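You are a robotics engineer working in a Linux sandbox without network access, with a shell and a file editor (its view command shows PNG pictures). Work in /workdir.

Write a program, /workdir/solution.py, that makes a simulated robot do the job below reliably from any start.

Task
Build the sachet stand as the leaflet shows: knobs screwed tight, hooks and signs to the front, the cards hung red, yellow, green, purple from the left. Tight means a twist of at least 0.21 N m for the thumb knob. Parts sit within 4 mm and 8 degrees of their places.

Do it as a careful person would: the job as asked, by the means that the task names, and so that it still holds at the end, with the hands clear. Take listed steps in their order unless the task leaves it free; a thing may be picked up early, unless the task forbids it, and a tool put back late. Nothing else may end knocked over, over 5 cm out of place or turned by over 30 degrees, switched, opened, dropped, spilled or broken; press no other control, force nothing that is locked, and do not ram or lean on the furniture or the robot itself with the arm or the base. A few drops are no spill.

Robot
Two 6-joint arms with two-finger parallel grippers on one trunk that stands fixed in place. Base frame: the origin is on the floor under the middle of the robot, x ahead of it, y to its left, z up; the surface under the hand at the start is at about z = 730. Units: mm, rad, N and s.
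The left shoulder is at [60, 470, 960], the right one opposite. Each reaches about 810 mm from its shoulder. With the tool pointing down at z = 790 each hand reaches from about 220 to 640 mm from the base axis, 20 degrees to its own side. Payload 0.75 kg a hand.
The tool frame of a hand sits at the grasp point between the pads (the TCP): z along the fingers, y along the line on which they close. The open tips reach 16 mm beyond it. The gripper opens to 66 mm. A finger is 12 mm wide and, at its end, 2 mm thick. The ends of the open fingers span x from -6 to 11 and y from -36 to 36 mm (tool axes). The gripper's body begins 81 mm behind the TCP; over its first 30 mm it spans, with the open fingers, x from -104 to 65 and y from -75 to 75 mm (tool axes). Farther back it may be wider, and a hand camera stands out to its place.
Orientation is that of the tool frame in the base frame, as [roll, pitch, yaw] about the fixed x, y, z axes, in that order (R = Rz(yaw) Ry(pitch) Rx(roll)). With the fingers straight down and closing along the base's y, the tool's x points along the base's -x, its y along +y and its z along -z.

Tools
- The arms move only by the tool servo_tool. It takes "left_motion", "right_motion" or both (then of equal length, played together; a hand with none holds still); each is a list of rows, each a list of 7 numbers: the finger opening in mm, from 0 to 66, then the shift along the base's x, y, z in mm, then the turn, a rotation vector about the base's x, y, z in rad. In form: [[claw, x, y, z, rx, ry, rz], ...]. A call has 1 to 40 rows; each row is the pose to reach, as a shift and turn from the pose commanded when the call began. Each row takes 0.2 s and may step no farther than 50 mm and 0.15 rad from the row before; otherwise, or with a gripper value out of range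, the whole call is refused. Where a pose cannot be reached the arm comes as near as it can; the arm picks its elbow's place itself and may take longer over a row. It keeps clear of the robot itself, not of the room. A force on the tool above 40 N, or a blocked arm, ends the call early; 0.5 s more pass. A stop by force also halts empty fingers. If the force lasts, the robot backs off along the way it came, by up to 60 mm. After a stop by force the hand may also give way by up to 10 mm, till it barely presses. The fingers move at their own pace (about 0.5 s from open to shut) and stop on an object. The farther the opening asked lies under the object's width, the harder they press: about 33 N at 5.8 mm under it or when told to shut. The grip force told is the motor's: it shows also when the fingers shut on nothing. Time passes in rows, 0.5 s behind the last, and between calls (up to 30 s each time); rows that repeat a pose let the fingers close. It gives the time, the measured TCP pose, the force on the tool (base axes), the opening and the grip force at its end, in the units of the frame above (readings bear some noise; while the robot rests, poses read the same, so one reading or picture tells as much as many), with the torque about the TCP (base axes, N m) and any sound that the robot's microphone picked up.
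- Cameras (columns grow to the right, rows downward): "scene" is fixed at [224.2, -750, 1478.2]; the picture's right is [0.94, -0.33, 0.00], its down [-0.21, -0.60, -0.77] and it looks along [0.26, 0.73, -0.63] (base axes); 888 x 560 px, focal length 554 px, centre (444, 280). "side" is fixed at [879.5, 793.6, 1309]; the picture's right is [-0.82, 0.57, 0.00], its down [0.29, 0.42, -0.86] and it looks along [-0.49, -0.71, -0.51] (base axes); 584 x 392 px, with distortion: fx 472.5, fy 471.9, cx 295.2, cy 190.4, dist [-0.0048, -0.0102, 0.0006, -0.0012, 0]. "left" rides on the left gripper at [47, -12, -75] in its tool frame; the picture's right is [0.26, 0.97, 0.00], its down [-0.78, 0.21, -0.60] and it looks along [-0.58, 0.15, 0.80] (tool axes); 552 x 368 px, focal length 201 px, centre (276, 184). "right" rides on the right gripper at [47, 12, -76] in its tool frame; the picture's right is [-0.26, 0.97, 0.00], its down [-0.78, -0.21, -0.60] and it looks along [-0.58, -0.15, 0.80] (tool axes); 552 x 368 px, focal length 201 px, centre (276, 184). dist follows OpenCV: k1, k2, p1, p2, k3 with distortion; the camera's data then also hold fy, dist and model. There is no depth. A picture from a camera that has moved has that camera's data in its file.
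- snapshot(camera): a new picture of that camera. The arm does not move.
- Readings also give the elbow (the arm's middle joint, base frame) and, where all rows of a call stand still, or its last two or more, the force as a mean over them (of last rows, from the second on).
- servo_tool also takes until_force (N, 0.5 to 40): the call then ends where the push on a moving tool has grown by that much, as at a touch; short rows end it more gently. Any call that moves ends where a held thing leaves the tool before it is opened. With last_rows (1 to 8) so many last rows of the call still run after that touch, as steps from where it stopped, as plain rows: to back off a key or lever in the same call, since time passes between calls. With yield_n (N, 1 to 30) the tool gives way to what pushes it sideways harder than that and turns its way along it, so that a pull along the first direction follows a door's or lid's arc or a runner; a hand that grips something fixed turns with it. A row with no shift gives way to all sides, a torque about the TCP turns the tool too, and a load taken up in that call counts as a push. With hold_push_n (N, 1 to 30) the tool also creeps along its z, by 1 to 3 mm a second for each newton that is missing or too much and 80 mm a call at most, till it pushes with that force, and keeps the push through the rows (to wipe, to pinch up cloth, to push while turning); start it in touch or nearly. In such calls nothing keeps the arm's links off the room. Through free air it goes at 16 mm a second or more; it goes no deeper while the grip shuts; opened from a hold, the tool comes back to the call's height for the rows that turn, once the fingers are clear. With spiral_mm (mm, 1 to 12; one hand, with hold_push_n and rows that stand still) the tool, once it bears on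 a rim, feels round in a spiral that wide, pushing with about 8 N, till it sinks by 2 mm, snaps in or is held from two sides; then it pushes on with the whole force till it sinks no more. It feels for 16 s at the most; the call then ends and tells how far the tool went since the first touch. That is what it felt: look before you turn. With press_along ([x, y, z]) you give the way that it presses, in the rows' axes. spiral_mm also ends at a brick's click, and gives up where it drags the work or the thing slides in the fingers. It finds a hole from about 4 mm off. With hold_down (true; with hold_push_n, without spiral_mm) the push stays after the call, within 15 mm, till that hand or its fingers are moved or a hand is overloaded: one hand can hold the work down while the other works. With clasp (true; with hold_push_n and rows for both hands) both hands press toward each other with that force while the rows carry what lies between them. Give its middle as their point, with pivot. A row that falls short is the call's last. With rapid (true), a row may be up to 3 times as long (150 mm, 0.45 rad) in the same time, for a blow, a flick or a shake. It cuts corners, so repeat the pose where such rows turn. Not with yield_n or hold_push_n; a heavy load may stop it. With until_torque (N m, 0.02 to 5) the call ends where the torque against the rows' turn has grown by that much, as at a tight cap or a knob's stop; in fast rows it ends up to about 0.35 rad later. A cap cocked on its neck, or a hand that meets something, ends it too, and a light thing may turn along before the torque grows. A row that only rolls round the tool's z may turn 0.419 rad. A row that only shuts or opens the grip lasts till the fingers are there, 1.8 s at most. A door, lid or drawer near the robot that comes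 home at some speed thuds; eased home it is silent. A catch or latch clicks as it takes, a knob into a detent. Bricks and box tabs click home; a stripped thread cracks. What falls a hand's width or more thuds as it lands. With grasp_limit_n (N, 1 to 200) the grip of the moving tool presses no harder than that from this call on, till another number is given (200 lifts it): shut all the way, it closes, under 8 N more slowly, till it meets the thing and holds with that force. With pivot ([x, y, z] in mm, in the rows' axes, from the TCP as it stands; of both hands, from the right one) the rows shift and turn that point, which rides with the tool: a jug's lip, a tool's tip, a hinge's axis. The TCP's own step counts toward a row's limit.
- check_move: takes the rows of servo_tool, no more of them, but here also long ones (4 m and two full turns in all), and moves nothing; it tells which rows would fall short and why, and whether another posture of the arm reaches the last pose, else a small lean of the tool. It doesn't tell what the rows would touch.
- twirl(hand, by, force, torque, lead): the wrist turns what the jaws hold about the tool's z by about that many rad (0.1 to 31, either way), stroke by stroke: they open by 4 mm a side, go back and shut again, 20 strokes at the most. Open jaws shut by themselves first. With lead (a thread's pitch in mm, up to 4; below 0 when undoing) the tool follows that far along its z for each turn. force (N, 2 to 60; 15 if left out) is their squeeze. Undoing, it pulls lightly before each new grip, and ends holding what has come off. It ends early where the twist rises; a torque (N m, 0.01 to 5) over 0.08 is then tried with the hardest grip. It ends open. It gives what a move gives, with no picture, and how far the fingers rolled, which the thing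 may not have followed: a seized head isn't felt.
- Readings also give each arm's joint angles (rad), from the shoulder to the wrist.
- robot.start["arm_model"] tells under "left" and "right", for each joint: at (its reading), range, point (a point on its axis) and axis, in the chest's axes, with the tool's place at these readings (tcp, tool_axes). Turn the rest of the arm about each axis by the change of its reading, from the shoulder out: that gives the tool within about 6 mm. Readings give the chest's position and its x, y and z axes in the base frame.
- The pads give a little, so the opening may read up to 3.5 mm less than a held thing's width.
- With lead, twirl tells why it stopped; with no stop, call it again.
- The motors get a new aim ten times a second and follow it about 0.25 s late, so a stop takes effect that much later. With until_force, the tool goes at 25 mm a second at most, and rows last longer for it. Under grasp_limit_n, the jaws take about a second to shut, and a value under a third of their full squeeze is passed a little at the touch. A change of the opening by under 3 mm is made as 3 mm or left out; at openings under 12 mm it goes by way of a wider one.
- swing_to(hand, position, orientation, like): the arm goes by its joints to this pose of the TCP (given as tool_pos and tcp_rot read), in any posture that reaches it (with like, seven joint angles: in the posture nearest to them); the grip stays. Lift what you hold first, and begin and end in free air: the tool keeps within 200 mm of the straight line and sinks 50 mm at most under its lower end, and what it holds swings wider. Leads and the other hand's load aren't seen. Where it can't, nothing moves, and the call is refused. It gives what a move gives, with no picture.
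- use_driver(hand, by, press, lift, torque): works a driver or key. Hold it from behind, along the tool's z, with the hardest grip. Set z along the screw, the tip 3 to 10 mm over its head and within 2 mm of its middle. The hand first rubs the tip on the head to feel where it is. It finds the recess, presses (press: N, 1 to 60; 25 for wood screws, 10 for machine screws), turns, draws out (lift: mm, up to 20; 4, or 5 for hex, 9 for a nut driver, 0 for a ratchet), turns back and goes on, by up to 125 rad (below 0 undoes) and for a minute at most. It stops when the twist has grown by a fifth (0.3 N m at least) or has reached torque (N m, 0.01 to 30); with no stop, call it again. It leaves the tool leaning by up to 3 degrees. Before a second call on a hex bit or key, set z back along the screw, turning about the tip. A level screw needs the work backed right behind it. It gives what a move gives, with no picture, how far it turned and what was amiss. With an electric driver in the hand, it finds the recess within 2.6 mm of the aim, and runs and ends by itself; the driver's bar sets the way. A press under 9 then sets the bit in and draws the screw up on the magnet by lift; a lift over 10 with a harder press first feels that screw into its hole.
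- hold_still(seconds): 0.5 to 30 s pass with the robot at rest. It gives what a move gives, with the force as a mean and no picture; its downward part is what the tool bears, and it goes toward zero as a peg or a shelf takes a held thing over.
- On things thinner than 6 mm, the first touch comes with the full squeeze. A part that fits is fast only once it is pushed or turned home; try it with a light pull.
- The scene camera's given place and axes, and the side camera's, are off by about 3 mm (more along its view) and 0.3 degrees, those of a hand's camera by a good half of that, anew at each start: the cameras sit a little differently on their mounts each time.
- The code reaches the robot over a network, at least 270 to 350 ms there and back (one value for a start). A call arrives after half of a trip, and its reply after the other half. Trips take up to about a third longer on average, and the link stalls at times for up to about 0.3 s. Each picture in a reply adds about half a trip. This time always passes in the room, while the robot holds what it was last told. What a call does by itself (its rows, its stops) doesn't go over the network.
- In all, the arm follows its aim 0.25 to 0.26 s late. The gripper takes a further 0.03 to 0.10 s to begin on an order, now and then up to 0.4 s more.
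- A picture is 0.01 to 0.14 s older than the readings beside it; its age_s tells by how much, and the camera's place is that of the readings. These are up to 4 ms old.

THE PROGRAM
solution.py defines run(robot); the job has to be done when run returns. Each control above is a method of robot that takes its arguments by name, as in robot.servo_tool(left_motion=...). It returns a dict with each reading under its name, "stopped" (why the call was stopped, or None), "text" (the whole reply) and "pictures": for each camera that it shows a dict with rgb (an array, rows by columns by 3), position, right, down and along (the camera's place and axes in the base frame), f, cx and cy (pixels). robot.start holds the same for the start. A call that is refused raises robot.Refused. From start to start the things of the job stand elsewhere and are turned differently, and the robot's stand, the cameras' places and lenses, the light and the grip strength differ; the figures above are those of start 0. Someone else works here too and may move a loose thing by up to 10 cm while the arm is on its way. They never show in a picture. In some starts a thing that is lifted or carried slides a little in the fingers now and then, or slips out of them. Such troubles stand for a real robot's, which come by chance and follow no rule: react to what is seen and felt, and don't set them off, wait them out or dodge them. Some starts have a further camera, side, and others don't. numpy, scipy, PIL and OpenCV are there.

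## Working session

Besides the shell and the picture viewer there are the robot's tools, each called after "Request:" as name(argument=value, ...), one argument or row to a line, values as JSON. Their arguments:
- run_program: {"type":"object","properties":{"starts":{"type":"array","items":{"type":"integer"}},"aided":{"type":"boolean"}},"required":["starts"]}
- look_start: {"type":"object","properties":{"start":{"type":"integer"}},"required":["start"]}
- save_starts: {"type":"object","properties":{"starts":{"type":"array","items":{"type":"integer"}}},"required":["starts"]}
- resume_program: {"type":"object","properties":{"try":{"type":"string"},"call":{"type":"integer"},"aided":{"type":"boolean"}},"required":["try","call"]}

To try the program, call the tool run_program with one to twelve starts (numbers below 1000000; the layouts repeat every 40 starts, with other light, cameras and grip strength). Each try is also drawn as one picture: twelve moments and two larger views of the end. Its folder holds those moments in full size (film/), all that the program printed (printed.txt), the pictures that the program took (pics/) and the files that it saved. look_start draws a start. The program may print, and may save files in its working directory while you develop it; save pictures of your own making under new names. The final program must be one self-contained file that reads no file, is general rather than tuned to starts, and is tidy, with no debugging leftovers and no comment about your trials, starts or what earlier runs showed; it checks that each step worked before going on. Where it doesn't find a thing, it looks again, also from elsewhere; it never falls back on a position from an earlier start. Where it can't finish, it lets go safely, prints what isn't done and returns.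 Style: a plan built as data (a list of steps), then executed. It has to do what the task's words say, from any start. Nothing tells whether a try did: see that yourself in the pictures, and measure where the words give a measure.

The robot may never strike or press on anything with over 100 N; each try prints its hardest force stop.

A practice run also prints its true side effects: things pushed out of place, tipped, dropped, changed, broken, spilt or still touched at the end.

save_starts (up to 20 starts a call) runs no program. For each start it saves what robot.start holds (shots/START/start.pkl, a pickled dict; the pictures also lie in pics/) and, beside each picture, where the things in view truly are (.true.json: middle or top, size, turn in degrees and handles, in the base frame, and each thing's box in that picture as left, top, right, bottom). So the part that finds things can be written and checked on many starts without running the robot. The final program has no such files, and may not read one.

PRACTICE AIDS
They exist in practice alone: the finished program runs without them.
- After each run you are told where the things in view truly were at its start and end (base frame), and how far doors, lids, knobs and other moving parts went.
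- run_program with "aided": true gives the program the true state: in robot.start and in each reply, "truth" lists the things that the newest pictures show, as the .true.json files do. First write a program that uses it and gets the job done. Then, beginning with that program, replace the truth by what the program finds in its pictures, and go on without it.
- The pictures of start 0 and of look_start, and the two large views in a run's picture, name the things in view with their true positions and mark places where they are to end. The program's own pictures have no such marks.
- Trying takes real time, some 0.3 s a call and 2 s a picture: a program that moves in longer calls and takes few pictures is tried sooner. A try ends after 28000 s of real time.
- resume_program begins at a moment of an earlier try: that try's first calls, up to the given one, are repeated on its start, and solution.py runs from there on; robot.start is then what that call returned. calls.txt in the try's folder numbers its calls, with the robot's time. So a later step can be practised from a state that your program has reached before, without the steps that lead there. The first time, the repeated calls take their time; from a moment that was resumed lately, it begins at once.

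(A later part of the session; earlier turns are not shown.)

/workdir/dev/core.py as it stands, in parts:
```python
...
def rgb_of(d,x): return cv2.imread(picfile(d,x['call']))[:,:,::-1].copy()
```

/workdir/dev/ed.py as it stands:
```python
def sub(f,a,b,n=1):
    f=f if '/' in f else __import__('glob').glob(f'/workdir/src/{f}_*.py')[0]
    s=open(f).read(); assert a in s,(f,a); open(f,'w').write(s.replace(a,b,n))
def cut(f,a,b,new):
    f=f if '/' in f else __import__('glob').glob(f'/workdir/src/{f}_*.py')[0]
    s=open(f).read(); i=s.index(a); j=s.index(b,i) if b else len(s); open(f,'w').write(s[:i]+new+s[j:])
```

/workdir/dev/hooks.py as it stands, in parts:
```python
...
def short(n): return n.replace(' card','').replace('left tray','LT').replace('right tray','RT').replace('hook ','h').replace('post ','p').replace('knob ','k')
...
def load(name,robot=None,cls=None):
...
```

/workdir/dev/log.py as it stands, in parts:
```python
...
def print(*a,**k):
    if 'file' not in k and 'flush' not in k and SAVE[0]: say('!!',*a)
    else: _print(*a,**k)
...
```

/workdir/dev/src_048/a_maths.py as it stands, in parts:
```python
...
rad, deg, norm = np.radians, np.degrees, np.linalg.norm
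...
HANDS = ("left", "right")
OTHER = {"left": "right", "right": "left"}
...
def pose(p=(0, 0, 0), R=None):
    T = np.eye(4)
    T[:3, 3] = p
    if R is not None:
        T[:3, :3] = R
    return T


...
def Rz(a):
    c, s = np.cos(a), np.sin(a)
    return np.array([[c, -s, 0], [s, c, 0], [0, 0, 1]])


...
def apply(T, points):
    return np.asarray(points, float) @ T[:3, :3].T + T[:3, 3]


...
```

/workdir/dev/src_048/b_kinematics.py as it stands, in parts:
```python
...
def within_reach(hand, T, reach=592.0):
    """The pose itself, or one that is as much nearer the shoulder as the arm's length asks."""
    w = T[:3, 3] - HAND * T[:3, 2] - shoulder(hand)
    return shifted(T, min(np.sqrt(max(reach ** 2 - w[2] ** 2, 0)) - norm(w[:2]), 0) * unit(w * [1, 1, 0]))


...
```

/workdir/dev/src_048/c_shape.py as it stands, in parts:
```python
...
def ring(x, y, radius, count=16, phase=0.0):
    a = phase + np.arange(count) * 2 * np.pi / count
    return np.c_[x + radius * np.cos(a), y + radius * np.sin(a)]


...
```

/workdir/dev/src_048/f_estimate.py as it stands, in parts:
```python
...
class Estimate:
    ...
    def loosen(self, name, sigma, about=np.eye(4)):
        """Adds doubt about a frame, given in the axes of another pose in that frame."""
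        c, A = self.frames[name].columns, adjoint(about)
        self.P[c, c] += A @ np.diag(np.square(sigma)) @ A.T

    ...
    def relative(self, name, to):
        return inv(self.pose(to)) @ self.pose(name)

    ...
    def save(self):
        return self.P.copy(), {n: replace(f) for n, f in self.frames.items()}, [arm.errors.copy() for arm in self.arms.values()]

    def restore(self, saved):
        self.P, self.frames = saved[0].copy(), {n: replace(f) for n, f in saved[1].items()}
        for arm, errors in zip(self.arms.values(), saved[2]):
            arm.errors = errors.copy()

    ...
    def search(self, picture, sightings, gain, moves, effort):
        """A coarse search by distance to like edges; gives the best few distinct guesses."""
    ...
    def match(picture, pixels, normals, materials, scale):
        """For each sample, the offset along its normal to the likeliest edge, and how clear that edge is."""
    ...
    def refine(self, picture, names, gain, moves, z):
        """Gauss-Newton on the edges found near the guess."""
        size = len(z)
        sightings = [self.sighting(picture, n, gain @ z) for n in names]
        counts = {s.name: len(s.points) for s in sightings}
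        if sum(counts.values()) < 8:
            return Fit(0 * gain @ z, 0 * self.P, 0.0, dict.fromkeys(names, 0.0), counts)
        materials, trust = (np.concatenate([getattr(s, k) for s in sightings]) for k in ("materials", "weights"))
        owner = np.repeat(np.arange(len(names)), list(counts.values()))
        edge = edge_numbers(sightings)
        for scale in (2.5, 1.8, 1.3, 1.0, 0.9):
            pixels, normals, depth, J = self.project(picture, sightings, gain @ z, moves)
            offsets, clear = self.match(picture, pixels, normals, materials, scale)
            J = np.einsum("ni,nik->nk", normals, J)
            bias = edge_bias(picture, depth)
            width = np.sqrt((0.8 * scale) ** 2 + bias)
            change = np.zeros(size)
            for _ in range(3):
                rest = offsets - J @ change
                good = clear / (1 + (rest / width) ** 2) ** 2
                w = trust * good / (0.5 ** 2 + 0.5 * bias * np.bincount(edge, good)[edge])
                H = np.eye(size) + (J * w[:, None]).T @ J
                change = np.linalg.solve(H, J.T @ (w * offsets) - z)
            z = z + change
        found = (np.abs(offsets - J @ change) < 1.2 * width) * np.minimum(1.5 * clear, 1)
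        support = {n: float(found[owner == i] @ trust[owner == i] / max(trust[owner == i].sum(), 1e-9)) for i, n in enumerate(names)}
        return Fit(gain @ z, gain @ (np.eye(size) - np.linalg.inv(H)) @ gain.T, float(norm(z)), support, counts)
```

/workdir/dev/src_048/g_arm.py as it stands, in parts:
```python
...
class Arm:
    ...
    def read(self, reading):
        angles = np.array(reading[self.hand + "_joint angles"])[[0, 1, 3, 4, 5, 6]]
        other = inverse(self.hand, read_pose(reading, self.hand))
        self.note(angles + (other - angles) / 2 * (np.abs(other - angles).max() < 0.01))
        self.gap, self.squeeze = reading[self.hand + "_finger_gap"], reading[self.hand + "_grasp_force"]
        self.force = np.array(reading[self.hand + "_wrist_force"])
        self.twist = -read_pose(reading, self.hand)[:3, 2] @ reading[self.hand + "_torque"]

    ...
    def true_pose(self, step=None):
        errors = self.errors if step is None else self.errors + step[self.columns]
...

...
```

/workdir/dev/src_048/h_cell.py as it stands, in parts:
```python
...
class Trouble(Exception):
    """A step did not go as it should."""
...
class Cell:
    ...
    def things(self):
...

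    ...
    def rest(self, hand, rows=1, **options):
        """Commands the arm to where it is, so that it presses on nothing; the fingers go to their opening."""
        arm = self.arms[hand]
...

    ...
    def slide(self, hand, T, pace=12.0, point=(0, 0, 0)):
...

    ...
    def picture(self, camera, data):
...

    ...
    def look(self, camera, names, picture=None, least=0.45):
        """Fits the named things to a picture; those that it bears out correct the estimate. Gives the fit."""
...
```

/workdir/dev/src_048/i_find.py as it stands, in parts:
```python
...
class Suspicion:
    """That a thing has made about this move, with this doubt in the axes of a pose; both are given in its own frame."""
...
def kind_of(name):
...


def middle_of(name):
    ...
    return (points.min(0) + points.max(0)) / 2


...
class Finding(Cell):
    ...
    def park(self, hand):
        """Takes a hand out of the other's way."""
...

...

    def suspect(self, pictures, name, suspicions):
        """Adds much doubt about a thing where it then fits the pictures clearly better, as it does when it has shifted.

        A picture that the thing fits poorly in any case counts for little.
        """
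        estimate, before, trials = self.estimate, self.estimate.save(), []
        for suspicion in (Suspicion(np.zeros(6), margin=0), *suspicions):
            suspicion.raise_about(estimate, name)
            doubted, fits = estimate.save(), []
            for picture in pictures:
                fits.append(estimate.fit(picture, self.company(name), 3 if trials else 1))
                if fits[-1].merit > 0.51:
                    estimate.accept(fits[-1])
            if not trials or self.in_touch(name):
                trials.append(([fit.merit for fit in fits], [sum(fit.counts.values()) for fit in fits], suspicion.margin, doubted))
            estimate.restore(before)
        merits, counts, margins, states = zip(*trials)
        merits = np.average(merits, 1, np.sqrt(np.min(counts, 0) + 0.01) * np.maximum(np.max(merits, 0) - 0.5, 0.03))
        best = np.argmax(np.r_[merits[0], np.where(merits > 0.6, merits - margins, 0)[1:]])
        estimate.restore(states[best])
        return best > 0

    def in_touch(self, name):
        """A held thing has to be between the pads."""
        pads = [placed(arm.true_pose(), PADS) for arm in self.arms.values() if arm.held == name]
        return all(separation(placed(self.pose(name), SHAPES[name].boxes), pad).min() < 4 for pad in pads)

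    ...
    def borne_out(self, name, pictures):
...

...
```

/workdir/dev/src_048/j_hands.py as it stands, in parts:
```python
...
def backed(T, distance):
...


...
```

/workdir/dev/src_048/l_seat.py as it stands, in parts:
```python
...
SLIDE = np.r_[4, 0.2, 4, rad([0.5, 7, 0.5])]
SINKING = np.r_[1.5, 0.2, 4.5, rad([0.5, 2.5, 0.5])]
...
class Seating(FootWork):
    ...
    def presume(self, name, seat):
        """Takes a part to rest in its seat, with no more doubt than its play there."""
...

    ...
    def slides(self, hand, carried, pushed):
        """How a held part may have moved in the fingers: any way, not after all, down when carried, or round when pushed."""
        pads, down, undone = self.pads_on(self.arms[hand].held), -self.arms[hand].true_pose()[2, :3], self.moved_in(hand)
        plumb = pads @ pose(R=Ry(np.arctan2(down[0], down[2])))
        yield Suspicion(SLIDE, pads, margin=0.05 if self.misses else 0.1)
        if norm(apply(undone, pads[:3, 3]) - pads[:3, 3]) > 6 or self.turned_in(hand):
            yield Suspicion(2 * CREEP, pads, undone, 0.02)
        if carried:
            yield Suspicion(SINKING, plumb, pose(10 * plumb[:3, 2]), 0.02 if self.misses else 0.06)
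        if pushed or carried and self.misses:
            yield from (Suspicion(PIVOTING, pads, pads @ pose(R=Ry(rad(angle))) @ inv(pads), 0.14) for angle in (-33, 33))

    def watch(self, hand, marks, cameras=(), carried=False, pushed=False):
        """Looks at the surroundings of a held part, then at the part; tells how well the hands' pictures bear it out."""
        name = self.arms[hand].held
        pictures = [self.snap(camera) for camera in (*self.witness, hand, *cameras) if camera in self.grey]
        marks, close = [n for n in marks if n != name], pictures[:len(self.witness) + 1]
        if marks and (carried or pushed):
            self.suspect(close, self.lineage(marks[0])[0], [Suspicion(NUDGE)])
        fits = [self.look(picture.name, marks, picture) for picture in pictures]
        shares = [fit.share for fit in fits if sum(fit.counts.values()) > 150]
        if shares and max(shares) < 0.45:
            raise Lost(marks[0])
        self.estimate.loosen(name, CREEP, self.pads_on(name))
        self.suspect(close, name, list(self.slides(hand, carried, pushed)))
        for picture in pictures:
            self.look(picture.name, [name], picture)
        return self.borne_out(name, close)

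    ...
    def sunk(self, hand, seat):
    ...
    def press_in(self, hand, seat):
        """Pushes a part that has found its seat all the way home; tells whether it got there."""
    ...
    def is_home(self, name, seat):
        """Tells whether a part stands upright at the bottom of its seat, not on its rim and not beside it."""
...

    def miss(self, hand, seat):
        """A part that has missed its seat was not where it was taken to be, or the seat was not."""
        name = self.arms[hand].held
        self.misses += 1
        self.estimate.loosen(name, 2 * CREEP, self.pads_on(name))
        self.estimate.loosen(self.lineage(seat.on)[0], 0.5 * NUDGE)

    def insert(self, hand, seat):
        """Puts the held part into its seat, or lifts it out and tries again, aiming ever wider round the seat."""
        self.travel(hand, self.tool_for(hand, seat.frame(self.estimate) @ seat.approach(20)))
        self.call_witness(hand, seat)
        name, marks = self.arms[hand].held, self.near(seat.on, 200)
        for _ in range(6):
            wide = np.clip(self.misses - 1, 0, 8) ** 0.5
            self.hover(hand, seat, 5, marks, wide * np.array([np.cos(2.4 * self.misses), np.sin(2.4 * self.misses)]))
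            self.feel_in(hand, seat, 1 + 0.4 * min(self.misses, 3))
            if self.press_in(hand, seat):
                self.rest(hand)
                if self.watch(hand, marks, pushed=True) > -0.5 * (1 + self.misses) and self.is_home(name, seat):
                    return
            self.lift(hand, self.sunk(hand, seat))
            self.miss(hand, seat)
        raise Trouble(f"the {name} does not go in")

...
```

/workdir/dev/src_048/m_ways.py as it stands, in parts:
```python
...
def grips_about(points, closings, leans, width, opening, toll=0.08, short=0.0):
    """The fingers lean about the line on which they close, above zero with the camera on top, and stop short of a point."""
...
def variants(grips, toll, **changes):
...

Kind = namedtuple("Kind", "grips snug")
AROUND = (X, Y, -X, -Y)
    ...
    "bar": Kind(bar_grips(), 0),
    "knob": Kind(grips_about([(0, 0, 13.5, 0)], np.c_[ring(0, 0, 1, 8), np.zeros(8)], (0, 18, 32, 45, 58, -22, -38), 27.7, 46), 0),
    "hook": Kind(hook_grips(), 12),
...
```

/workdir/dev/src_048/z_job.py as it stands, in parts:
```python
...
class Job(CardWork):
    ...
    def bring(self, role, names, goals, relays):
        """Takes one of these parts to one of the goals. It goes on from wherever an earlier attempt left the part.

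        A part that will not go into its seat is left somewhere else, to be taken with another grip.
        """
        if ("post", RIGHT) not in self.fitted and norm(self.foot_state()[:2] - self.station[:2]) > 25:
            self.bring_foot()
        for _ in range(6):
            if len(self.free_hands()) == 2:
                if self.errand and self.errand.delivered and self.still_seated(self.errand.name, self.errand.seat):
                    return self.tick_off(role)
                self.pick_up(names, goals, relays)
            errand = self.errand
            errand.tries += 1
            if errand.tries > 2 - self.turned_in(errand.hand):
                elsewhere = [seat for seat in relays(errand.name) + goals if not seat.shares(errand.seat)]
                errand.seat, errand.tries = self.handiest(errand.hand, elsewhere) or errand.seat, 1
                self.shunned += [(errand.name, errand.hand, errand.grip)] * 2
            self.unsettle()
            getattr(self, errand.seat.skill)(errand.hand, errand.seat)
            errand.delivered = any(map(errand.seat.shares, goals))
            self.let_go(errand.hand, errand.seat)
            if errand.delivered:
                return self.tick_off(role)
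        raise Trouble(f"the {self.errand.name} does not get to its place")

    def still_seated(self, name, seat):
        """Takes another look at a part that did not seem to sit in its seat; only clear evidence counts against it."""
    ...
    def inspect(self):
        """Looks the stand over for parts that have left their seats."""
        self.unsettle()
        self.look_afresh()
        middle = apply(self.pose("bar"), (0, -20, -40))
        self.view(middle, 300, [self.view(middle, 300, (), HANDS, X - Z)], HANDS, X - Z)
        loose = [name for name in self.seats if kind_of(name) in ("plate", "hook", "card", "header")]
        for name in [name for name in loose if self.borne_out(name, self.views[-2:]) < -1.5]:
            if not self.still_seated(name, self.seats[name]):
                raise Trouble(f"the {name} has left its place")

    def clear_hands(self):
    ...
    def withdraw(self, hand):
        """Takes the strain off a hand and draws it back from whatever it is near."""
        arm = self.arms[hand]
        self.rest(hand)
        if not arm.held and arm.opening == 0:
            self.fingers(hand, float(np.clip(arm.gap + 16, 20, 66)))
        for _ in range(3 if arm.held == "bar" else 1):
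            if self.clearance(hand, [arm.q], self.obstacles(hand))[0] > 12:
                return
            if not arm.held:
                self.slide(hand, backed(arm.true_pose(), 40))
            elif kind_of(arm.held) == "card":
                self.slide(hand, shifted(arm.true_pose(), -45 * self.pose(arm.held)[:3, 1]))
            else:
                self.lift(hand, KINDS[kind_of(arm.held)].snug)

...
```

```bash
cd /workdir; cat > /tmp/e2.py <<'EOF'
exec(open('/workdir/dev/ed.py').read())
sub('l','''        """How a held part may have moved in the fingers: any way, not after all, down when carried, or round when pushed."""''',
'''        """How a held part may have moved in the fingers: any way, not after all, down when carried, up or round when pushed."""''')
sub('l','''        if pushed or carried and self.misses:
''','''        for height in np.arange(18, pushed + 5, 14):
            yield Suspicion(SINKING, plumb, pose(-height * plumb[:3, 2]), 0.08)
        if pushed or carried and self.misses:
''')
sub('l','''carried=False, pushed=False):''','''carried=False, pushed=0.0):''')
sub('l','''            if self.press_in(hand, seat):
                self.rest(hand)
                if self.watch(hand, marks, pushed=True) > -0.5 * (1 + self.misses) and self.is_home(name, seat):
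                    return
''','''            if self.drive_home(hand, seat, marks):
                return
''')
sub('l','''    def miss(self, hand, seat):''','''    def drive_home(self, hand, seat, marks):
        """Presses a part in and sees where it has got to. One that is well in, but has slid back in the fingers, is pressed again."""
        while self.press_in(hand, seat):
            self.rest(hand)
            if self.watch(hand, marks, pushed=seat.depth) < -0.5 * (1 + self.misses):
                break
            if self.is_home(self.arms[hand].held, seat):
                return True
            if not 8 < self.sunk(hand, seat) < seat.depth - 4:
                break
        return False

    def miss(self, hand, seat):''')
sub('l','''        while self.press_in(hand, seat):
            self.rest(hand)
''','''        for _ in range(3):
            if not self.press_in(hand, seat):
                break
            self.rest(hand)
''')
EOF
python3 /tmp/e2.py; cd dev; cat > posts.py <<'EOF'
# replay of the watches of a held post: z error against the truth, after the old and the new code
exec(open('/workdir/dev/core.py').read())
import sys,glob,re
say=lambda *a,**k:None
V=os.environ.get('V'); KIND=os.environ.get('K','post')
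def cases(d):
    prev=''
    for line in open(d+'/log.txt',errors='ignore'):
        if '  look ' in line or 'SHIFTED' in line or '<servo' in line: continue
        m=re.match(r'\[(\d+) .*held (.*) in tool (.*) \| .*t(\d+) truth d\[(.*?)\] y(-?\d+) t(\d+) .*ref +d\[(.*?)\]',line)
        p,prev=prev,line
        if not m or KIND not in m[2]: continue
        mode='p' if 'push_home' in p else 'c' if re.search('witness|WITNESS|lifted',p) else ''
        if not mode: continue
        n=int(m[1]); xs=[(f,pickle.load(open(f,'rb'))) for k in range(n-4,n+1) for f in glob.glob(f'{d}/o/{k:04d}_*.pkl')]
        xs=sorted([(f,x) for f,x in xs if x['calls']==n],key=lambda v:os.path.getmtime(v[0])); xs=[(f,x) for f,x in xs if x['names']!=[m[2]]]
        if xs: yield n,xs,m[2],mode,np.array(m[3].split(),float),np.array(m[5].split(),float)-np.array(m[8].split(),float)
if V:
    _s=Job.suspect
for d in sys.argv[1:]:
    out=[]
    for n,xs,name,mode,intool,err in cases(d):
        c=load(xs[0][0]); h=[h for h in HANDS if c.arms[h].held==name][0]; pics={x['camera']:c.picture(x['camera'],dict(x['data'],rgb=rgb_of(d,x))) for f,x in xs}
        c.snap=lambda cam:pics[cam]
        ev=c.watch(h,xs[0][1]['names'],[k for k in pics if k not in HANDS],carried=mode=='c',pushed=42*(mode=='p') if KIND=='post' else 10*(mode=='p'))
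        new=apply(c.estimate.relative(name,h+' tool'),middle_of(name)); e=err-c.arms[h].true_pose()[:3,:3]@(new-intool)
        if max(abs(err[2]),abs(e[2]))>2.5: out.append('%d%s%s %.0f>%.0f'%(n,mode,'m'*bool(c.misses),err[2],e[2]))
        else: out.append('.')
    print(d[-11:],' '.join(out),flush=True)
EOF
export OMP_NUM_THREADS=1; (timeout 560 python3 posts.py ../runs/048_start* > /tmp/p1.txt 2>&1 &  timeout 560 python3 posts.py ../runs/047_start{63,64,65,66,68,70,71,74} > /tmp/p2.txt 2>&1; wait); cat /tmp/p1.txt /tmp/p2.txt | cut -c1-220
```

```text
048_start75 . . . . . .
048_start76 . 357p -4>-3 . . . . . 423pm 3>2 . .
048_start77 
048_start78 . . 202c 6>-0 . 218cm 11>18 235pm 59>1 241cm 44>44 258pm 46>46 . .
048_start79 . . . .
048_start80 . . . . .
048_start81 . . . .
048_start82 . . . .
048_start83 . . . .
048_start84 . 179p -3>-2 . . . .
047_start63 . 308cm 8>8 324pm 6>-0 331cm 5>5 347pm 4>-1 . . . .
047_start64 . . . 125cm 5>6 138pm 5>5 . .
047_start65 . . . .
047_start66 . . . .
047_start68 . . . . .
047_start70 . . . . . .
047_start71 . . . .
047_start74 . . . . . .
```

```bash
cd /workdir/dev; cat > posts2.py <<'EOF'
src=open('/workdir/dev/posts.py').read()
exec(src[:src.index("if V:")])
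import inspect as I
code=open('/workdir/src/i_find.py').read(); a=code.index('    def suspect('); b=code.index('    def in_touch')
import textwrap
exec(textwrap.dedent(code[a:b]).replace("best = np.argmax","LASTM[:]=[merits,margins,np.array(counts)]\n    best = np.argmax")); LASTM=[]; Job.suspect=suspect
_sl=Job.slides
def sl(s,hand,carried,pushed):
    r=list(_sl(s,hand,carried,pushed))
    if carried:
        k=[x for x in r if x.doubt is SINKING][0]; r.append(Suspicion(SINKING,k.about,margin=0.5))
    return r
Job.slides=sl
for d in sys.argv[1:]:
    for n,xs,name,mode,intool,err in cases(d):
        if mode!='c': continue
        c=load(xs[0][0]); h=[h for h in HANDS if c.arms[h].held==name][0]; pics={x['camera']:c.picture(x['camera'],dict(x['data'],rgb=rgb_of(d,x))) for f,x in xs}
        c.snap=lambda cam:pics[cam]; old=apply(c.estimate.relative(name,h+' tool'),middle_of(name))
        ev=c.watch(h,xs[0][1]['names'],[k for k in pics if k not in HANDS],carried=True)
        new=apply(c.estimate.relative(name,h+' tool'),middle_of(name)); R=c.arms[h].true_pose()[:3,:3]; e=err-R@(new-intool); e0=err-R@(old-intool)
        if max(abs(e0[2]),abs(e[2]))>2.8: print(d[-11:],n,name,'m%d'%c.misses,'before %.0f after %.0f'%(e0[2],e[2]),(100*LASTM[0]).round(),LASTM[1],flush=True)
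EOF
export OMP_NUM_THREADS=1; (K=o timeout 570 python3 posts2.py ../runs/048_start* ../runs/046_start* > /tmp/p1.txt 2>&1 &  K=o timeout 570 python3 posts2.py ../runs/047_start{63,64,65,66,68,70,71,74} > /tmp/p2.txt 2>&1; wait); cat /tmp/p1.txt /tmp/p2.txt | cut -c1-220
```

```text
048_start75 1014 yellow card m0 before -8 after 0 [83. 90. 88. 89.] (0, 0.1, 0.06, 0.5)
048_start78 218 post 2 m1 before 1 after 16 [85. 69. 90. 75. 66. 47. 83.] (0, 0.05, 0.02, 0.02, 0.14, 0.14, 0.5)
048_start78 241 post 2 m2 before 58 after 44 [76. 68. 82. 80. 65. 60. 82.] (0, 0.05, 0.02, 0.02, 0.14, 0.14, 0.5)
048_start80 492 knob 2 m0 before -5 after -1 [96. 96. 97. 95.] (0, 0.1, 0.06, 0.5)
048_start80 500 knob 2 m1 before -6 after -5 [98. 34. 96. 81. 78. 95.] (0, 0.05, 0.02, 0.14, 0.14, 0.5)
048_start80 856 hook 4 m0 before -4 after 1 [83. 77. 84. 68.] (0, 0.1, 0.06, 0.5)
048_start82 262 knob 1 m0 before -3 after -1 [94. 93. 92. 94.] (0, 0.1, 0.06, 0.5)
048_start83 764 hook 1 m0 before -4 after -3 [90. 81. 81. 82.] (0, 0.1, 0.06, 0.5)
048_start84 248 post 2 m0 before -16 after -1 [82. 91. 95. 92.] (0, 0.1, 0.06, 0.5)
046_start50 623 hook 1 m0 before -7 after -1 [88. 74. 79. 69.] (0, 0.1, 0.06, 0.5)
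046_start53 176 post 1 m0 before -3 after -0 [94. 95. 95. 96.] (0, 0.1, 0.06, 0.5)
046_start55 561 hook 3 m0 before 3 after 1 [84. 81. 80. 82.] (0, 0.1, 0.06, 0.5)
046_start57 540 knob 1 m0 before -5 after -1 [83. 55. 79. 80.] (0, 0.1, 0.06, 0.5)
046_start57 549 knob 1 m1 before -1 after 3 [81. 89. 71. 71. 64. 77.] (0, 0.05, 0.02, 0.14, 0.14, 0.5)
046_start58 637 knob 2 m0 before -5 after -2 [82. 87. 93. 83.] (0, 0.1, 0.06, 0.5)
046_start58 830 hook 2 m0 before -4 after -1 [89. 84. 82. 83.] (0, 0.1, 0.06, 0.5)
046_start58 1027 yellow card m0 before -7 after -7 [67. 68. 71. 75.] (0, 0.1, 0.06, 0.5)
046_start59 759 yellow card m0 before -3 after -2 [75. 84. 79. 81.] (0, 0.1, 0.06, 0.5)
046_start60 583 knob 1 m0 before -3 after -0 [86. 87. 88. 87.] (0, 0.1, 0.06, 0.5)
047_start63 308 post 1 m1 before 3 after 8 [91. 90. 96. 36. 58. 90.] (0, 0.05, 0.02, 0.14, 0.14, 0.5)
047_start63 331 post 1 m2 before 5 after 5 [93. 92. 90. 33. 51. 93.] (0, 0.05, 0.02, 0.14, 0.14, 0.5)
047_start63 919 yellow card m0 before -3 after 0 [85. 87. 87. 88.] (0, 0.1, 0.06, 0.5)
047_start64 125 post 1 m1 before 3 after 6 [ 97. 100. 100.  66.  60.  99.] (0, 0.05, 0.02, 0.14, 0.14, 0.5)
047_start65 338 knob 2 m0 before -3 after -1 [92. 81. 96. 94.] (0, 0.1, 0.06, 0.5)
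047_start68 306 post 1 m1 before -0 after 3 [87. 93. 94. 52. 41. 93.] (0, 0.05, 0.02, 0.14, 0.14, 0.5)
047_start68 941 yellow card m0 before -1 after 10 [68. 83. 86. 79.] (0, 0.1, 0.06, 0.5)
047_start70 711 hook 1 m1 before 1 after 6 [87. 90. 93. 91. 51. 91.] (0, 0.05, 0.02, 0.14, 0.14, 0.5)
047_start71 818 yellow card m0 before -3 after -2 [78. 73. 68.] (0, 0.1, 0.5)
```

```bash
cd /workdir; ./H 48 75 1120 1130 "zzz" 260 | grep -a look; ./O 48 75 1.0 2 1124 1127 1129 1157
```

```text
[1121 2624] look scene z3.7 RT:96/335 LT:96/46 foot:85/69 red:30/13 yellow:51/14 p2:86/38 h2:86/15 h4:93/16 k1:100/9 k2:93/21 bar:75/47 (0.5s)
[1122 2624] look side z5.1 RT:88/106 LT:92/320 foot:84/142 plate:94/17 header:88/25 red:48/59 yellow:74/44 green:42/54 purple:51/52 p1:97/71 p2:100/13 h1:96/26 h2:92/26 h3:60/26 h4:78/28 k1:81/17 k2:70/24 bar:64/76 (0.3s)
[1125 2640] look view 0 z5.7 RT:77/122 LT:92/159 foot:89/177 plate:93/32 header:58/29 red:64/40 yellow:81/107 green:67/146 purple:67/104 p2:100/27 h1:60/5 h2:55/33 h3:84/41 k1:84/51 bar:81/96 (0.3s)
[1127 2646] look view 1 z3.5 RT:93/103 LT:98/136 foot:87/157 plate:100/8 header:100/92 red:36/46 yellow:63/44 green:35/61 purple:60/67 p1:36/18 p2:97/39 h1:58/62 h2:87/47 h3:34/60 h4:83/44 k2:90/21 bar:68/270 (0.4s)
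[1129 2651] look view 2 z2.9 RT:93/37 LT:82/84 foot:73/130 plate:94/17 header:95/49 red:34/44 yellow:52/25 green:23/61 p2:87/8 h1:61/36 h2:94/55 h4:97/48 k2:100/34 bar:76/83 (0.4s)
```

View /workdir/v/a.png

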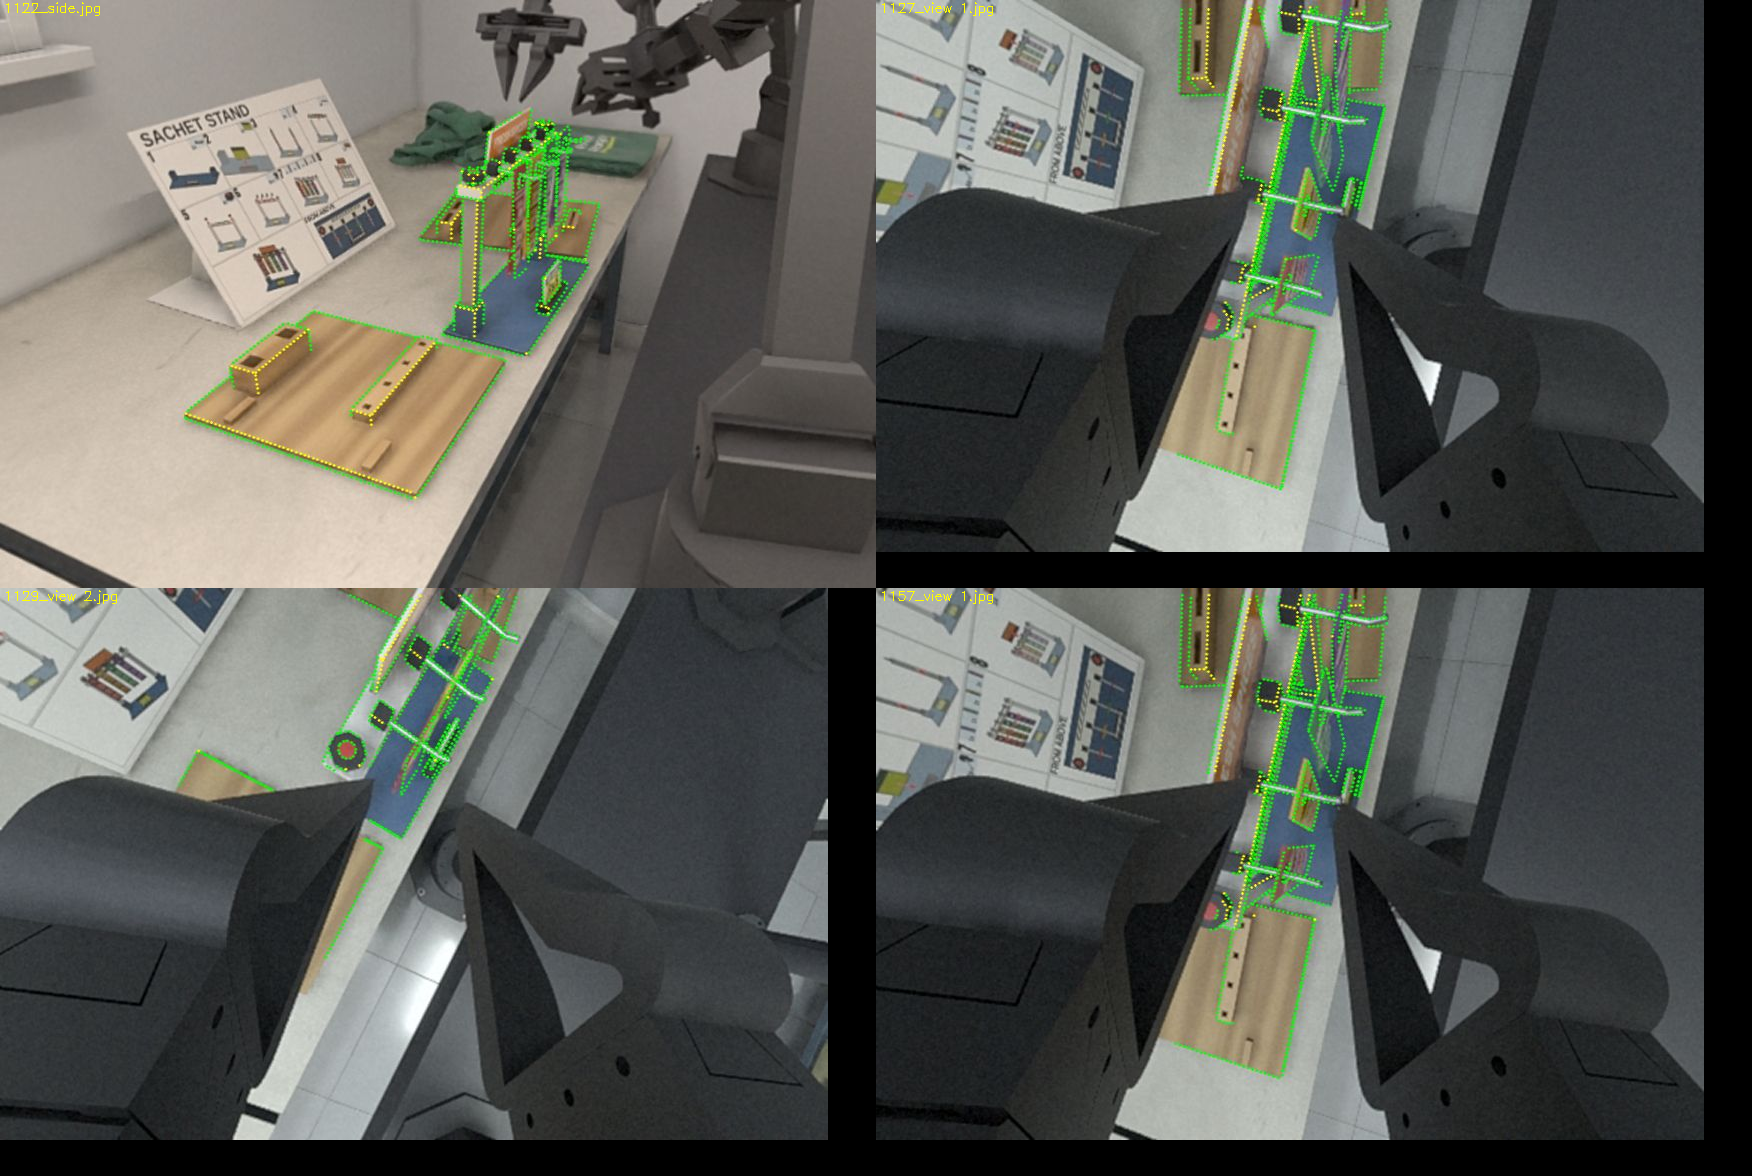

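```bash
cd /workdir/dev; cat > insp.py <<'EOF'
exec(open('/workdir/dev/core.py').read())
import sys,glob,re
say=lambda *a,**k:None
for d in sys.argv[1:]:
    L=open(d+'/log.txt',errors='ignore').read()
    m=re.search(r'\[(\d+) \d+\] == 21',L)
    if not m: continue
    n=int(m[1]); fs=sorted(f for f in glob.glob(d+'/o/*.pkl') if int(os.path.basename(f)[:4])>n)
    views={}
    for f in fs:
        c=load(f); x=c.extra; cam=x['camera']
        if cam.startswith('view'):
            hand=min(HANDS,key=lambda h:norm(c.pose(h)[:3,3]-c.pose(cam)[:3,3]))
        p=c.picture(hand if cam.startswith('view') else cam,dict(x['data'],rgb=rgb_of(d,x))); p.name=cam; views[cam]=p
        if cam=='view 1': break
    c.views=list(views.values()); c.look('view 1',c.things(),views['view 1']); out=[]
    for name in [k for k in c.seats if kind_of(k) in ('plate','hook','card','header')]:
        a=c.borne_out(name,c.views[-2:]); before=c.estimate.save(); seat=c.seats[name]
        c.presume(name,seat); b=c.borne_out(name,c.views[-2:]); b2=c.borne_out(name,c.views)
        if kind_of(name)=='card': c.estimate.loosen(name,[0,5,0,0,0,0])
        b3=c.borne_out(name,c.views[-2:]); b4=c.borne_out(name,c.views)
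        # what a missing part would look like
        c.estimate.frames[name].base=c.estimate.frames[name].base@pose((31,0,0) if kind_of(name) in('card','hook') else (0,-25,0)); w=c.borne_out(name,c.views[-2:]); w2=c.borne_out(name,c.views)
        c.estimate.restore(before)
        if min(a,b,b3,b2)<0.7 or max(w,w2)>0: out.append('%s %.1f|%.1f %.1f|%.1f %.1f|| %.1f %.1f'%(short(name)[:3],a,b,b2,b3,b4,w,w2))
    print(d[-11:],len(c.views),'; '.join(out),flush=True)
EOF
export OMP_NUM_THREADS=1; (timeout 570 python3 insp.py ../runs/048_start* > /tmp/p1.txt 2>&1 &  timeout 570 python3 insp.py ../runs/047_start* > /tmp/p2.txt 2>&1; wait); cat /tmp/p1.txt /tmp/p2.txt | cut -c1-330
```

```text
048_start75 4 h4 0.6|1.1 1.6|1.1 1.8|| -6.3 -10.8; red -2.1|1.5 5.4|2.2 5.1|| -1.1 -0.2; yel 3.2|5.1 6.7|5.0 6.2|| -1.3 0.2; gre 0.1|3.6 4.8|4.1 6.2|| -1.0 -1.0; hea 4.9|5.0 6.7|5.2 6.5|| 2.2 1.7
048_start76 4 pla 2.6|2.3 3.3|2.2 3.3|| 0.8 -0.4; red -0.3|2.8 5.8|2.2 5.3|| -1.5 0.4; pur 4.1|4.6 3.8|4.0 4.8|| -0.8 0.1; hea 4.7|4.9 7.8|5.0 8.6|| 0.2 -0.5
048_start78 4 pla -1.1|4.4 7.5|4.4 7.5|| 1.8 0.1; gre 1.9|4.4 6.8|5.1 6.6|| -1.1 0.6; pur 2.7|4.2 5.6|3.8 5.3|| 0.8 1.4; hea 6.0|4.5 7.3|4.5 7.1|| 1.7 3.0
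048_start79 4 pla 3.0|3.2 3.2|3.3 3.2|| 3.1 2.9; gre 1.8|3.4 4.3|4.1 3.9|| 0.2 -0.9; pur 3.2|3.5 4.1|4.1 4.3|| 0.3 1.2; hea 5.7|3.1 3.1|3.1 3.1|| 2.3 3.2
048_start80 4 pla 4.5|4.0 6.0|4.0 5.5|| 0.2 -0.5; h2 0.8|0.9 0.5|1.3 0.8|| -7.2 -7.1; yel -0.1|4.6 4.0|3.8 3.6|| -1.6 -2.8; gre -0.6|3.8 4.8|4.0 4.0|| -1.1 -0.3; pur 1.8|3.4 4.0|3.8 4.3|| 0.4 1.7; hea 4.8|5.8 6.4|5.8 6.4|| 0.8 2.1
048_start81 4 pla 2.9|2.4 3.9|2.4 4.0|| 0.2 0.1; red -0.2|2.3 2.3|2.1 3.6|| -0.7 -2.4; gre 0.2|4.8 7.0|3.2 6.5|| -0.2 -1.4; pur -0.3|4.1 7.5|3.3 7.3|| -1.8 -2.8; hea 6.0|6.1 9.3|6.1 9.4|| 1.8 4.4
048_start82 4 h3 0.2|0.8 1.9|0.6 2.1|| -6.0 -9.8; red -0.6|2.8 4.0|3.1 4.1|| -1.1 -0.4; gre 3.1|5.3 7.2|5.3 7.4|| 0.3 -0.4; pur 4.1|5.6 7.7|5.5 7.6|| -0.4 0.3; hea 6.0|5.6 9.0|5.6 8.2|| 3.3 5.3
048_start83 4 pla 3.6|4.1 6.4|4.1 6.4|| 1.5 -0.5; red 0.5|1.7 4.5|2.6 4.0|| -2.2 -0.5; pur 0.8|3.3 6.2|3.6 5.7|| -1.5 0.5; hea 5.1|6.0 9.3|6.0 9.2|| 2.2 3.9
047_start63 4 pla 4.3|4.3 6.5|4.2 6.5|| 0.7 -1.1; h2 -0.9|1.9 4.5|1.9 4.4|| -3.9 -6.2; red -1.6|3.4 4.5|3.4 3.5|| 0.2 0.1; yel 1.6|3.7 7.2|4.0 5.1|| -0.9 0.2; gre 3.5|4.7 6.3|3.9 6.4|| -1.2 0.5; hea 3.6|5.0 7.1|4.5 7.3|| 3.6 3.9
047_start64 4 pla 4.3|4.2 6.3|4.3 6.2|| 2.6 0.8; h2 0.2|3.9 6.9|3.7 6.9|| -2.1 -3.4; yel 4.7|6.4 7.5|5.9 7.3|| -2.1 0.2; gre 2.0|3.4 5.7|4.1 5.5|| -1.0 0.1; pur -1.1|1.7 4.5|1.8 4.8|| 0.3 3.4; hea 3.3|4.1 5.5|3.8 5.2|| 1.7 3.7
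047_start65 4 pla 3.5|4.0 4.9|4.0 4.6|| 3.5 4.5; h4 1.4|1.8 3.0|0.4 3.2|| -5.7 -6.2; red 1.3|2.9 4.4|3.3 4.0|| -0.3 0.3; yel -1.4|4.6 4.6|4.1 4.3|| -1.9 -0.8; pur 1.3|3.1 4.3|3.0 5.0|| 0.3 1.7; hea 5.3|5.6 6.7|5.7 6.5|| 1.4 2.0
047_start66 4 pla 3.8|3.7 5.3|4.2 5.5|| 2.6 2.3; h2 0.3|1.0 4.5|0.7 4.7|| -5.5 -7.5; red -1.6|1.6 4.7|0.1 4.2|| -1.5 -2.1; yel 3.6|4.8 7.0|5.3 7.8|| -2.3 0.2; hea 5.6|5.5 8.6|5.5 8.5|| 2.9 5.6
047_start68 4 pla 0.9|3.9 6.6|3.9 6.6|| 3.5 3.4; red 0.6|2.8 4.0|2.2 4.2|| -1.8 -1.1; yel 3.3|5.5 8.6|5.3 7.5|| -0.6 0.2; hea 5.5|5.5 8.6|5.8 8.5|| 1.9 4.1
047_start70 4 pla 2.2|2.4 4.0|2.3 3.4|| 2.3 1.4; h2 0.2|3.1 3.6|3.2 3.8|| -5.7 -7.9; red 1.0|1.9 5.0|2.6 5.4|| -1.0 0.8; yel -1.8|5.3 6.5|5.2 5.9|| -0.8 -0.9; hea 5.8|6.1 7.6|6.1 7.2|| 1.8 1.5
047_start71 4 pla 3.1|2.7 3.1|2.8 3.2|| 0.9 -0.1; red -0.9|3.0 2.5|1.8 4.0|| -2.0 -2.1; gre -1.4|3.8 2.7|3.7 5.9|| -0.6 -0.3; pur 2.1|4.2 6.5|4.2 6.3|| -0.1 3.4; hea 5.7|6.0 8.8|5.9 8.7|| 2.1 4.2
047_start74 4 pla 3.9|3.9 7.0|3.7 7.0|| 1.0 0.5; h1 0.2|1.5 4.1|1.7 4.0|| -7.5 -11.2; red -1.1|2.1 4.6|2.2 5.7|| -2.1 0.2; hea 6.0|6.2 9.1|6.2 9.1|| 1.0 5.3
```

```bash
cd /workdir; cat > /tmp/e3.py <<'EOF'
exec(open('/workdir/dev/ed.py').read())
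sub('z','''        loose = [name for name in self.seats if kind_of(name) in ("plate", "hook", "card", "header")]
        for name in [name for name in loose if self.borne_out(name, self.views[-2:]) < -1.5]:
            if not self.still_seated(name, self.seats[name]):
                raise Trouble(f"the {name} has left its place")
''','''        loose = {name: seat for name, seat in self.seats.items() if kind_of(name) in ("plate", "hook", "card", "header")}
        for name, seat in loose.items():
            self.presume(name, seat)
        for name in [name for name in loose if self.borne_out(name, self.views) < 0]:
            if not self.still_seated(name, loose[name]):
                raise Trouble(f"the {name} has left its place")
''')
sub('z','''                self.slide(hand, backed(arm.true_pose(), 40))''','''                self.slide(hand, within_reach(hand, backed(arm.true_pose(), 40), 600))''')
sub('z','''                self.shunned += [(errand.name, errand.hand, errand.grip)] * 2
''','''                self.shunned += [(errand.name, errand.hand, errand.grip)] * 2
                self.park(OTHER[errand.hand])
''')
sub('l','''        yield Suspicion(SLIDE, pads, margin=0.05 if self.misses else 0.1)''','''        keen = self.misses > 1
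        yield Suspicion(SLIDE, pads, margin=0.05 if keen else 0.1)''')
sub('l','''undone, 0.02)''','''undone, 0.02 if keen else 0.06)''')
sub('l','''0.02 if self.misses else 0.06)''','''0.02 if keen else 0.06)''')
sub('m','''np.c_[ring(0, 0, 1, 8), np.zeros(8)], (0, 18, 32, 45, 58, -22, -38), 27.7, 46), 0),''','''XX''')
sub('m','''    "knob": Kind(grips_about([(0, 0, 13.5, 0)], XX
''','''    "knob": Kind(knob_grips(), 0),
''')
sub('m','''Kind = namedtuple(''','''def knob_grips():
    """A knob that is taken by its corners turns between the pads."""
    flats, leans = np.c_[ring(0, 0, 1, 8), np.zeros(8)], (0, 18, 32, 45, 58, -22, -38)
    grips = grips_about([(0, 0, 13.5, 0)], flats, leans, 27.7, 46)
    return grips + variants(grips, 14, skew=pose(R=Rz(np.pi / 8)), opening=42)


Kind = namedtuple(''')
EOF
python3 /tmp/e3.py; cat src/c_shape.py | sed -n 85,144p; cat src/e_picture.py
```

```text
        extent = np.c_[np.c_[outline.min(0), outline.max(0)].T, [low, high]].T
        self.boxes = np.concatenate([self.boxes, placed(T, boxes_from([extent]))])
        return self

    def box(self, middle, size, material, **options):
        (x, y, z), (w, d, h) = middle, np.asarray(size) / 2
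        return self.prism(rectangle(x, y, 2 * w, 2 * d), z - h, z + h, material, **options)

    def loop(self, outline, z, material, T=np.eye(4), inside=True, weight=1.0):
        """The rim of a hole or of a printed patch; the material lies inside it or around it."""
        points = apply(T, np.c_[outline, np.full(len(outline), z)])
        for a, b in zip(points, np.roll(points, -1, 0)):
            across = unit(np.cross(T[:3, 2], b - a))
            across = across * (across @ (points.mean(0) - a)) * (2 if inside else -2)
            self.edge(a, b, across, across, material, weight=weight)
        return self

    def rod(self, a, b, radius, material="any", weight=1.0, solid=True):
        for side in (radius, -radius):
            self.edge(a, b, np.zeros(3), np.zeros(3), material, side, weight)
        if solid:
            axis = unit(np.subtract(b, a))
            side = unit(np.cross(axis, X if abs(axis[0]) < 0.9 else Y))
            T = pose(a, np.c_[side, np.cross(axis, side), axis])
            self.prism(ring(0, 0, radius, 6), 0, norm(np.subtract(b, a)), None, T)
        return self

    def turned_to(self, eye):
        """The spots that face an eye in the shape's frame."""
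        normals = self.spots[:, 3:6]
        return self.spots[(unit(eye - self.spots[:, :3]) * normals).sum(1) >= 0.3 * norm(normals, axis=1)]

    @property
    def samples(self):
        if self.cache is None:
            self.cache = np.vstack(self.parts)
        return self.cache


def rectangle(x, y, width, depth):
    return np.array([[-1, -1], [1, -1], [1, 1], [-1, 1]]) * [width / 2, depth / 2] + [x, y]


def ring(x, y, radius, count=16, phase=0.0):
    a = phase + np.arange(count) * 2 * np.pi / count
    return np.c_[x + radius * np.cos(a), y + radius * np.sin(a)]


def hidden(eye, points, solids, skin=0.25):
    """Which points the solids hide from the eye; all in one frame."""
    out = np.zeros(len(points), bool)
    rays = points - eye
    for normals, offsets in solids:
        gap = offsets - skin - normals @ eye
        rate = rays @ normals.T
        t = gap / np.where(np.abs(rate) < 1e-9, 1e-9, rate)
        enter = np.where(rate < 0, t, 0).max(1)
        leave = np.where(rate >= 0, t, 1).min(1)
        out |= enter < leave
    return out


# ---------------------------------------------------------------- pictures

DIRECTIONS = 12
LOOKS = {
    "any": lambda r, b, light: np.ones_like(r),
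    "blue": lambda r, b, light: ramp(b - r, 0.15, 0.3) * ramp(-r, 0.02, 0.09) * ramp(b, 0.04, 0.11),
    "wood": lambda r, b, light: (ramp(r - b, 0.2, 0.36) * ramp(r, 0.02, 0.08) * ramp(-r, -0.5, -0.38)
                                 * ramp(-b, 0.05, 0.15) * ramp(b, -0.95, -0.7)),
    "dark": lambda r, b, light: ramp(-light, -0.68, -0.48) * ramp(-np.abs(r - b), -0.55, -0.3),
    "white": lambda r, b, light: ramp(light, 0.6, 0.95) * ramp(-np.abs(r - b), -0.3, -0.15),
    "red": lambda r, b, light: ramp(r, 0.27, 0.42) * ramp(r + b, 0.05, 0.2) * ramp(-b, -0.18, -0.06),
    "yellow": lambda r, b, light: ramp(-b, 0.35, 0.5) * ramp(-b - 2.4 * r, -0.05, 0.1) * ramp(r, -0.1, 0),
    "green": lambda r, b, light: ramp(-r, 0.04, 0.13) * ramp(-b, 0.08, 0.2),
    "purple": lambda r, b, light: ramp(r, 0.04, 0.12) * ramp(b, 0.03, 0.12),
    "steel": lambda r, b, light: ramp(light, 0.3, 0.5) * ramp(-np.abs(r - b), -0.36, -0.2)}


def ramp(x, low, high):
    return np.clip((x - low) / (high - low), 0, 1)


def grey_level(rgb):
    """The colour that the neutral, well lit parts of a picture have."""
    pixels = cv2.blur(rgb, (5, 5))[::3, ::3].reshape(-1, 3).astype(float) + 1
    bright = pixels.mean(1)
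    pixels = pixels[(bright > np.percentile(bright, 55)) & (bright < np.percentile(bright, 96))]
    cast = np.zeros(2)
    for limit in (0.22, 0.12, 0.08):
        tint = np.log(pixels[:, [0, 2]] / pixels[:, [1]])
        near = norm(tint - cast, axis=1) < limit
        if near.sum() > 50:
            cast = np.median(tint[near], 0)
    return np.exp([cast[0], 0, cast[1]]) * np.percentile(pixels[:, 1], 70)


class Recent(dict):
    """Remembers the arrays that were last worked out, as far as they take little memory."""

    def recall(self, key, make):
        if key in self:
            self[key] = self.pop(key)
        else:
            self[key] = make()
            while sum(array.nbytes for array in self.values()) > 5e7:
                del self[next(iter(self))]
        return self[key]


class Picture:
    """One picture, with its colours told apart and its edges at hand."""
    recent = Recent()

    def __init__(self, name, data, grey):
        self.name, self.f = name, data["f"]
        self.centre = np.array([data["cx"], data["cy"]]) - 0.5
        rgb = np.ascontiguousarray(data["rgb"][..., :3])
        if "dist" in data:
            given = np.array([[data["f"], 0, self.centre[0]], [0, data.get("fy", self.f), self.centre[1]], [0, 0, 1]])
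            plain = np.array([[self.f, 0, self.centre[0]], [0, self.f, self.centre[1]], [0, 0, 1]])
            rgb = cv2.undistort(rgb, given, np.array(data["dist"], float), None, plain)
        self.rgb, self.grey, self.token = rgb, grey.astype(np.float32), object()
        self.size = np.array(rgb.shape[1::-1])
        self.tone = cv2.GaussianBlur((rgb / self.grey + 0.12) ** 0.6, (0, 0), 0.6)
        self.blocked = np.zeros(rgb.shape[:2], np.uint8)
        self.edges = None
        grain = np.abs(self.tone[2:, 2:] - self.tone[:-2, 2:])[::3, ::3]
        self.noise = max(float(np.percentile(norm(grain, axis=2), 45)), 0.006)

    def project(self, points):
        """Points in the camera's frame to pixels."""
        return points[..., :2] / np.maximum(points[..., 2:], 1.0) * self.f + self.centre

    def rays(self, pixels):
        pixels = np.asarray(pixels, float)
        return np.concatenate([(pixels - self.centre) / self.f, np.ones_like(pixels[..., :1])], -1)

    def tints(self):
        """How much redder and how much bluer than green each pixel is, and how light."""
        colour = self.rgb / self.grey
        soft = np.log(cv2.GaussianBlur(colour, (0, 0), 0.9) + 0.05)
        return np.stack([soft[..., 0] - soft[..., 1], soft[..., 2] - soft[..., 1], cv2.GaussianBlur(colour.max(2), (0, 0), 0.7)])

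    def material(self, name):
        """How much each pixel looks like that material, from 0 to 1."""
        return self.recent.recall((self.token, name), lambda: LOOKS[name](*self.recent.recall(self.token, self.tints)))

    def edge_distance(self, material, direction):
        """The distance to the nearest edge that has the material on the side of that direction."""
        direction %= DIRECTIONS // 2 if material == "any" else DIRECTIONS
        return self.recent.recall((self.token, material, direction), lambda: self.distances(material, direction))

    def distances(self, material, direction):
        if self.edges is None:
            soft = cv2.GaussianBlur(self.tone, (0, 0), 0.7)
            gx, gy = (cv2.Sobel(soft, cv2.CV_32F, *order, scale=1000 / 4) for order in ((1, 0), (0, 1)))
            level = 1000 * (0.022 + 1.1 * self.noise)
            rows, cols = np.nonzero(cv2.Canny(gx.astype(np.int16), gy.astype(np.int16), 0.6 * level, level, L2gradient=True))
            gx, gy = gx[rows, cols], gy[rows, cols]
            self.edges = rows, cols, 0.5 * np.arctan2(2 * (gx * gy).sum(1), (gx * gx - gy * gy).sum(1))
        rows, cols, angles = self.edges
        a = direction * 2 * np.pi / DIRECTIONS
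        keep = (np.abs(np.cos(angles - a)) > 0.9) & (self.blocked[rows, cols] == 0)
        pixels, step = np.c_[cols, rows][keep], np.array([np.cos(a), np.sin(a)])
        if material != "any" and len(pixels):
            near = self.material(material)
            pixels = pixels[np.maximum(sample(near, pixels + 1.5 * step), sample(near, pixels + 3 * step)) > 0.4]
        free = np.ones(self.blocked.shape, np.uint8)
        free[pixels[:, 1], pixels[:, 0]] = 0
        return (np.minimum(cv2.distanceTransform(free, cv2.DIST_L2, 3), 63) * 4).astype(np.uint8)


def sample(image, pixels):
    """The image at these (column, row) places, interpolated."""
    pixels = np.asarray(pixels, np.float32)
    count = pixels[..., 0].size
    padded = np.zeros((-(-count // 1000) * 1000 or 1000, 2), np.float32)
    padded[:count] = pixels.reshape(-1, 2)
    values = cv2.remap(image, padded.reshape(-1, 1000, 2), None, cv2.INTER_LINEAR, borderMode=cv2.BORDER_REPLICATE)
    return values.reshape(len(padded), -1)[:count].reshape(pixels.shape[:-1] + image.shape[2:])
```

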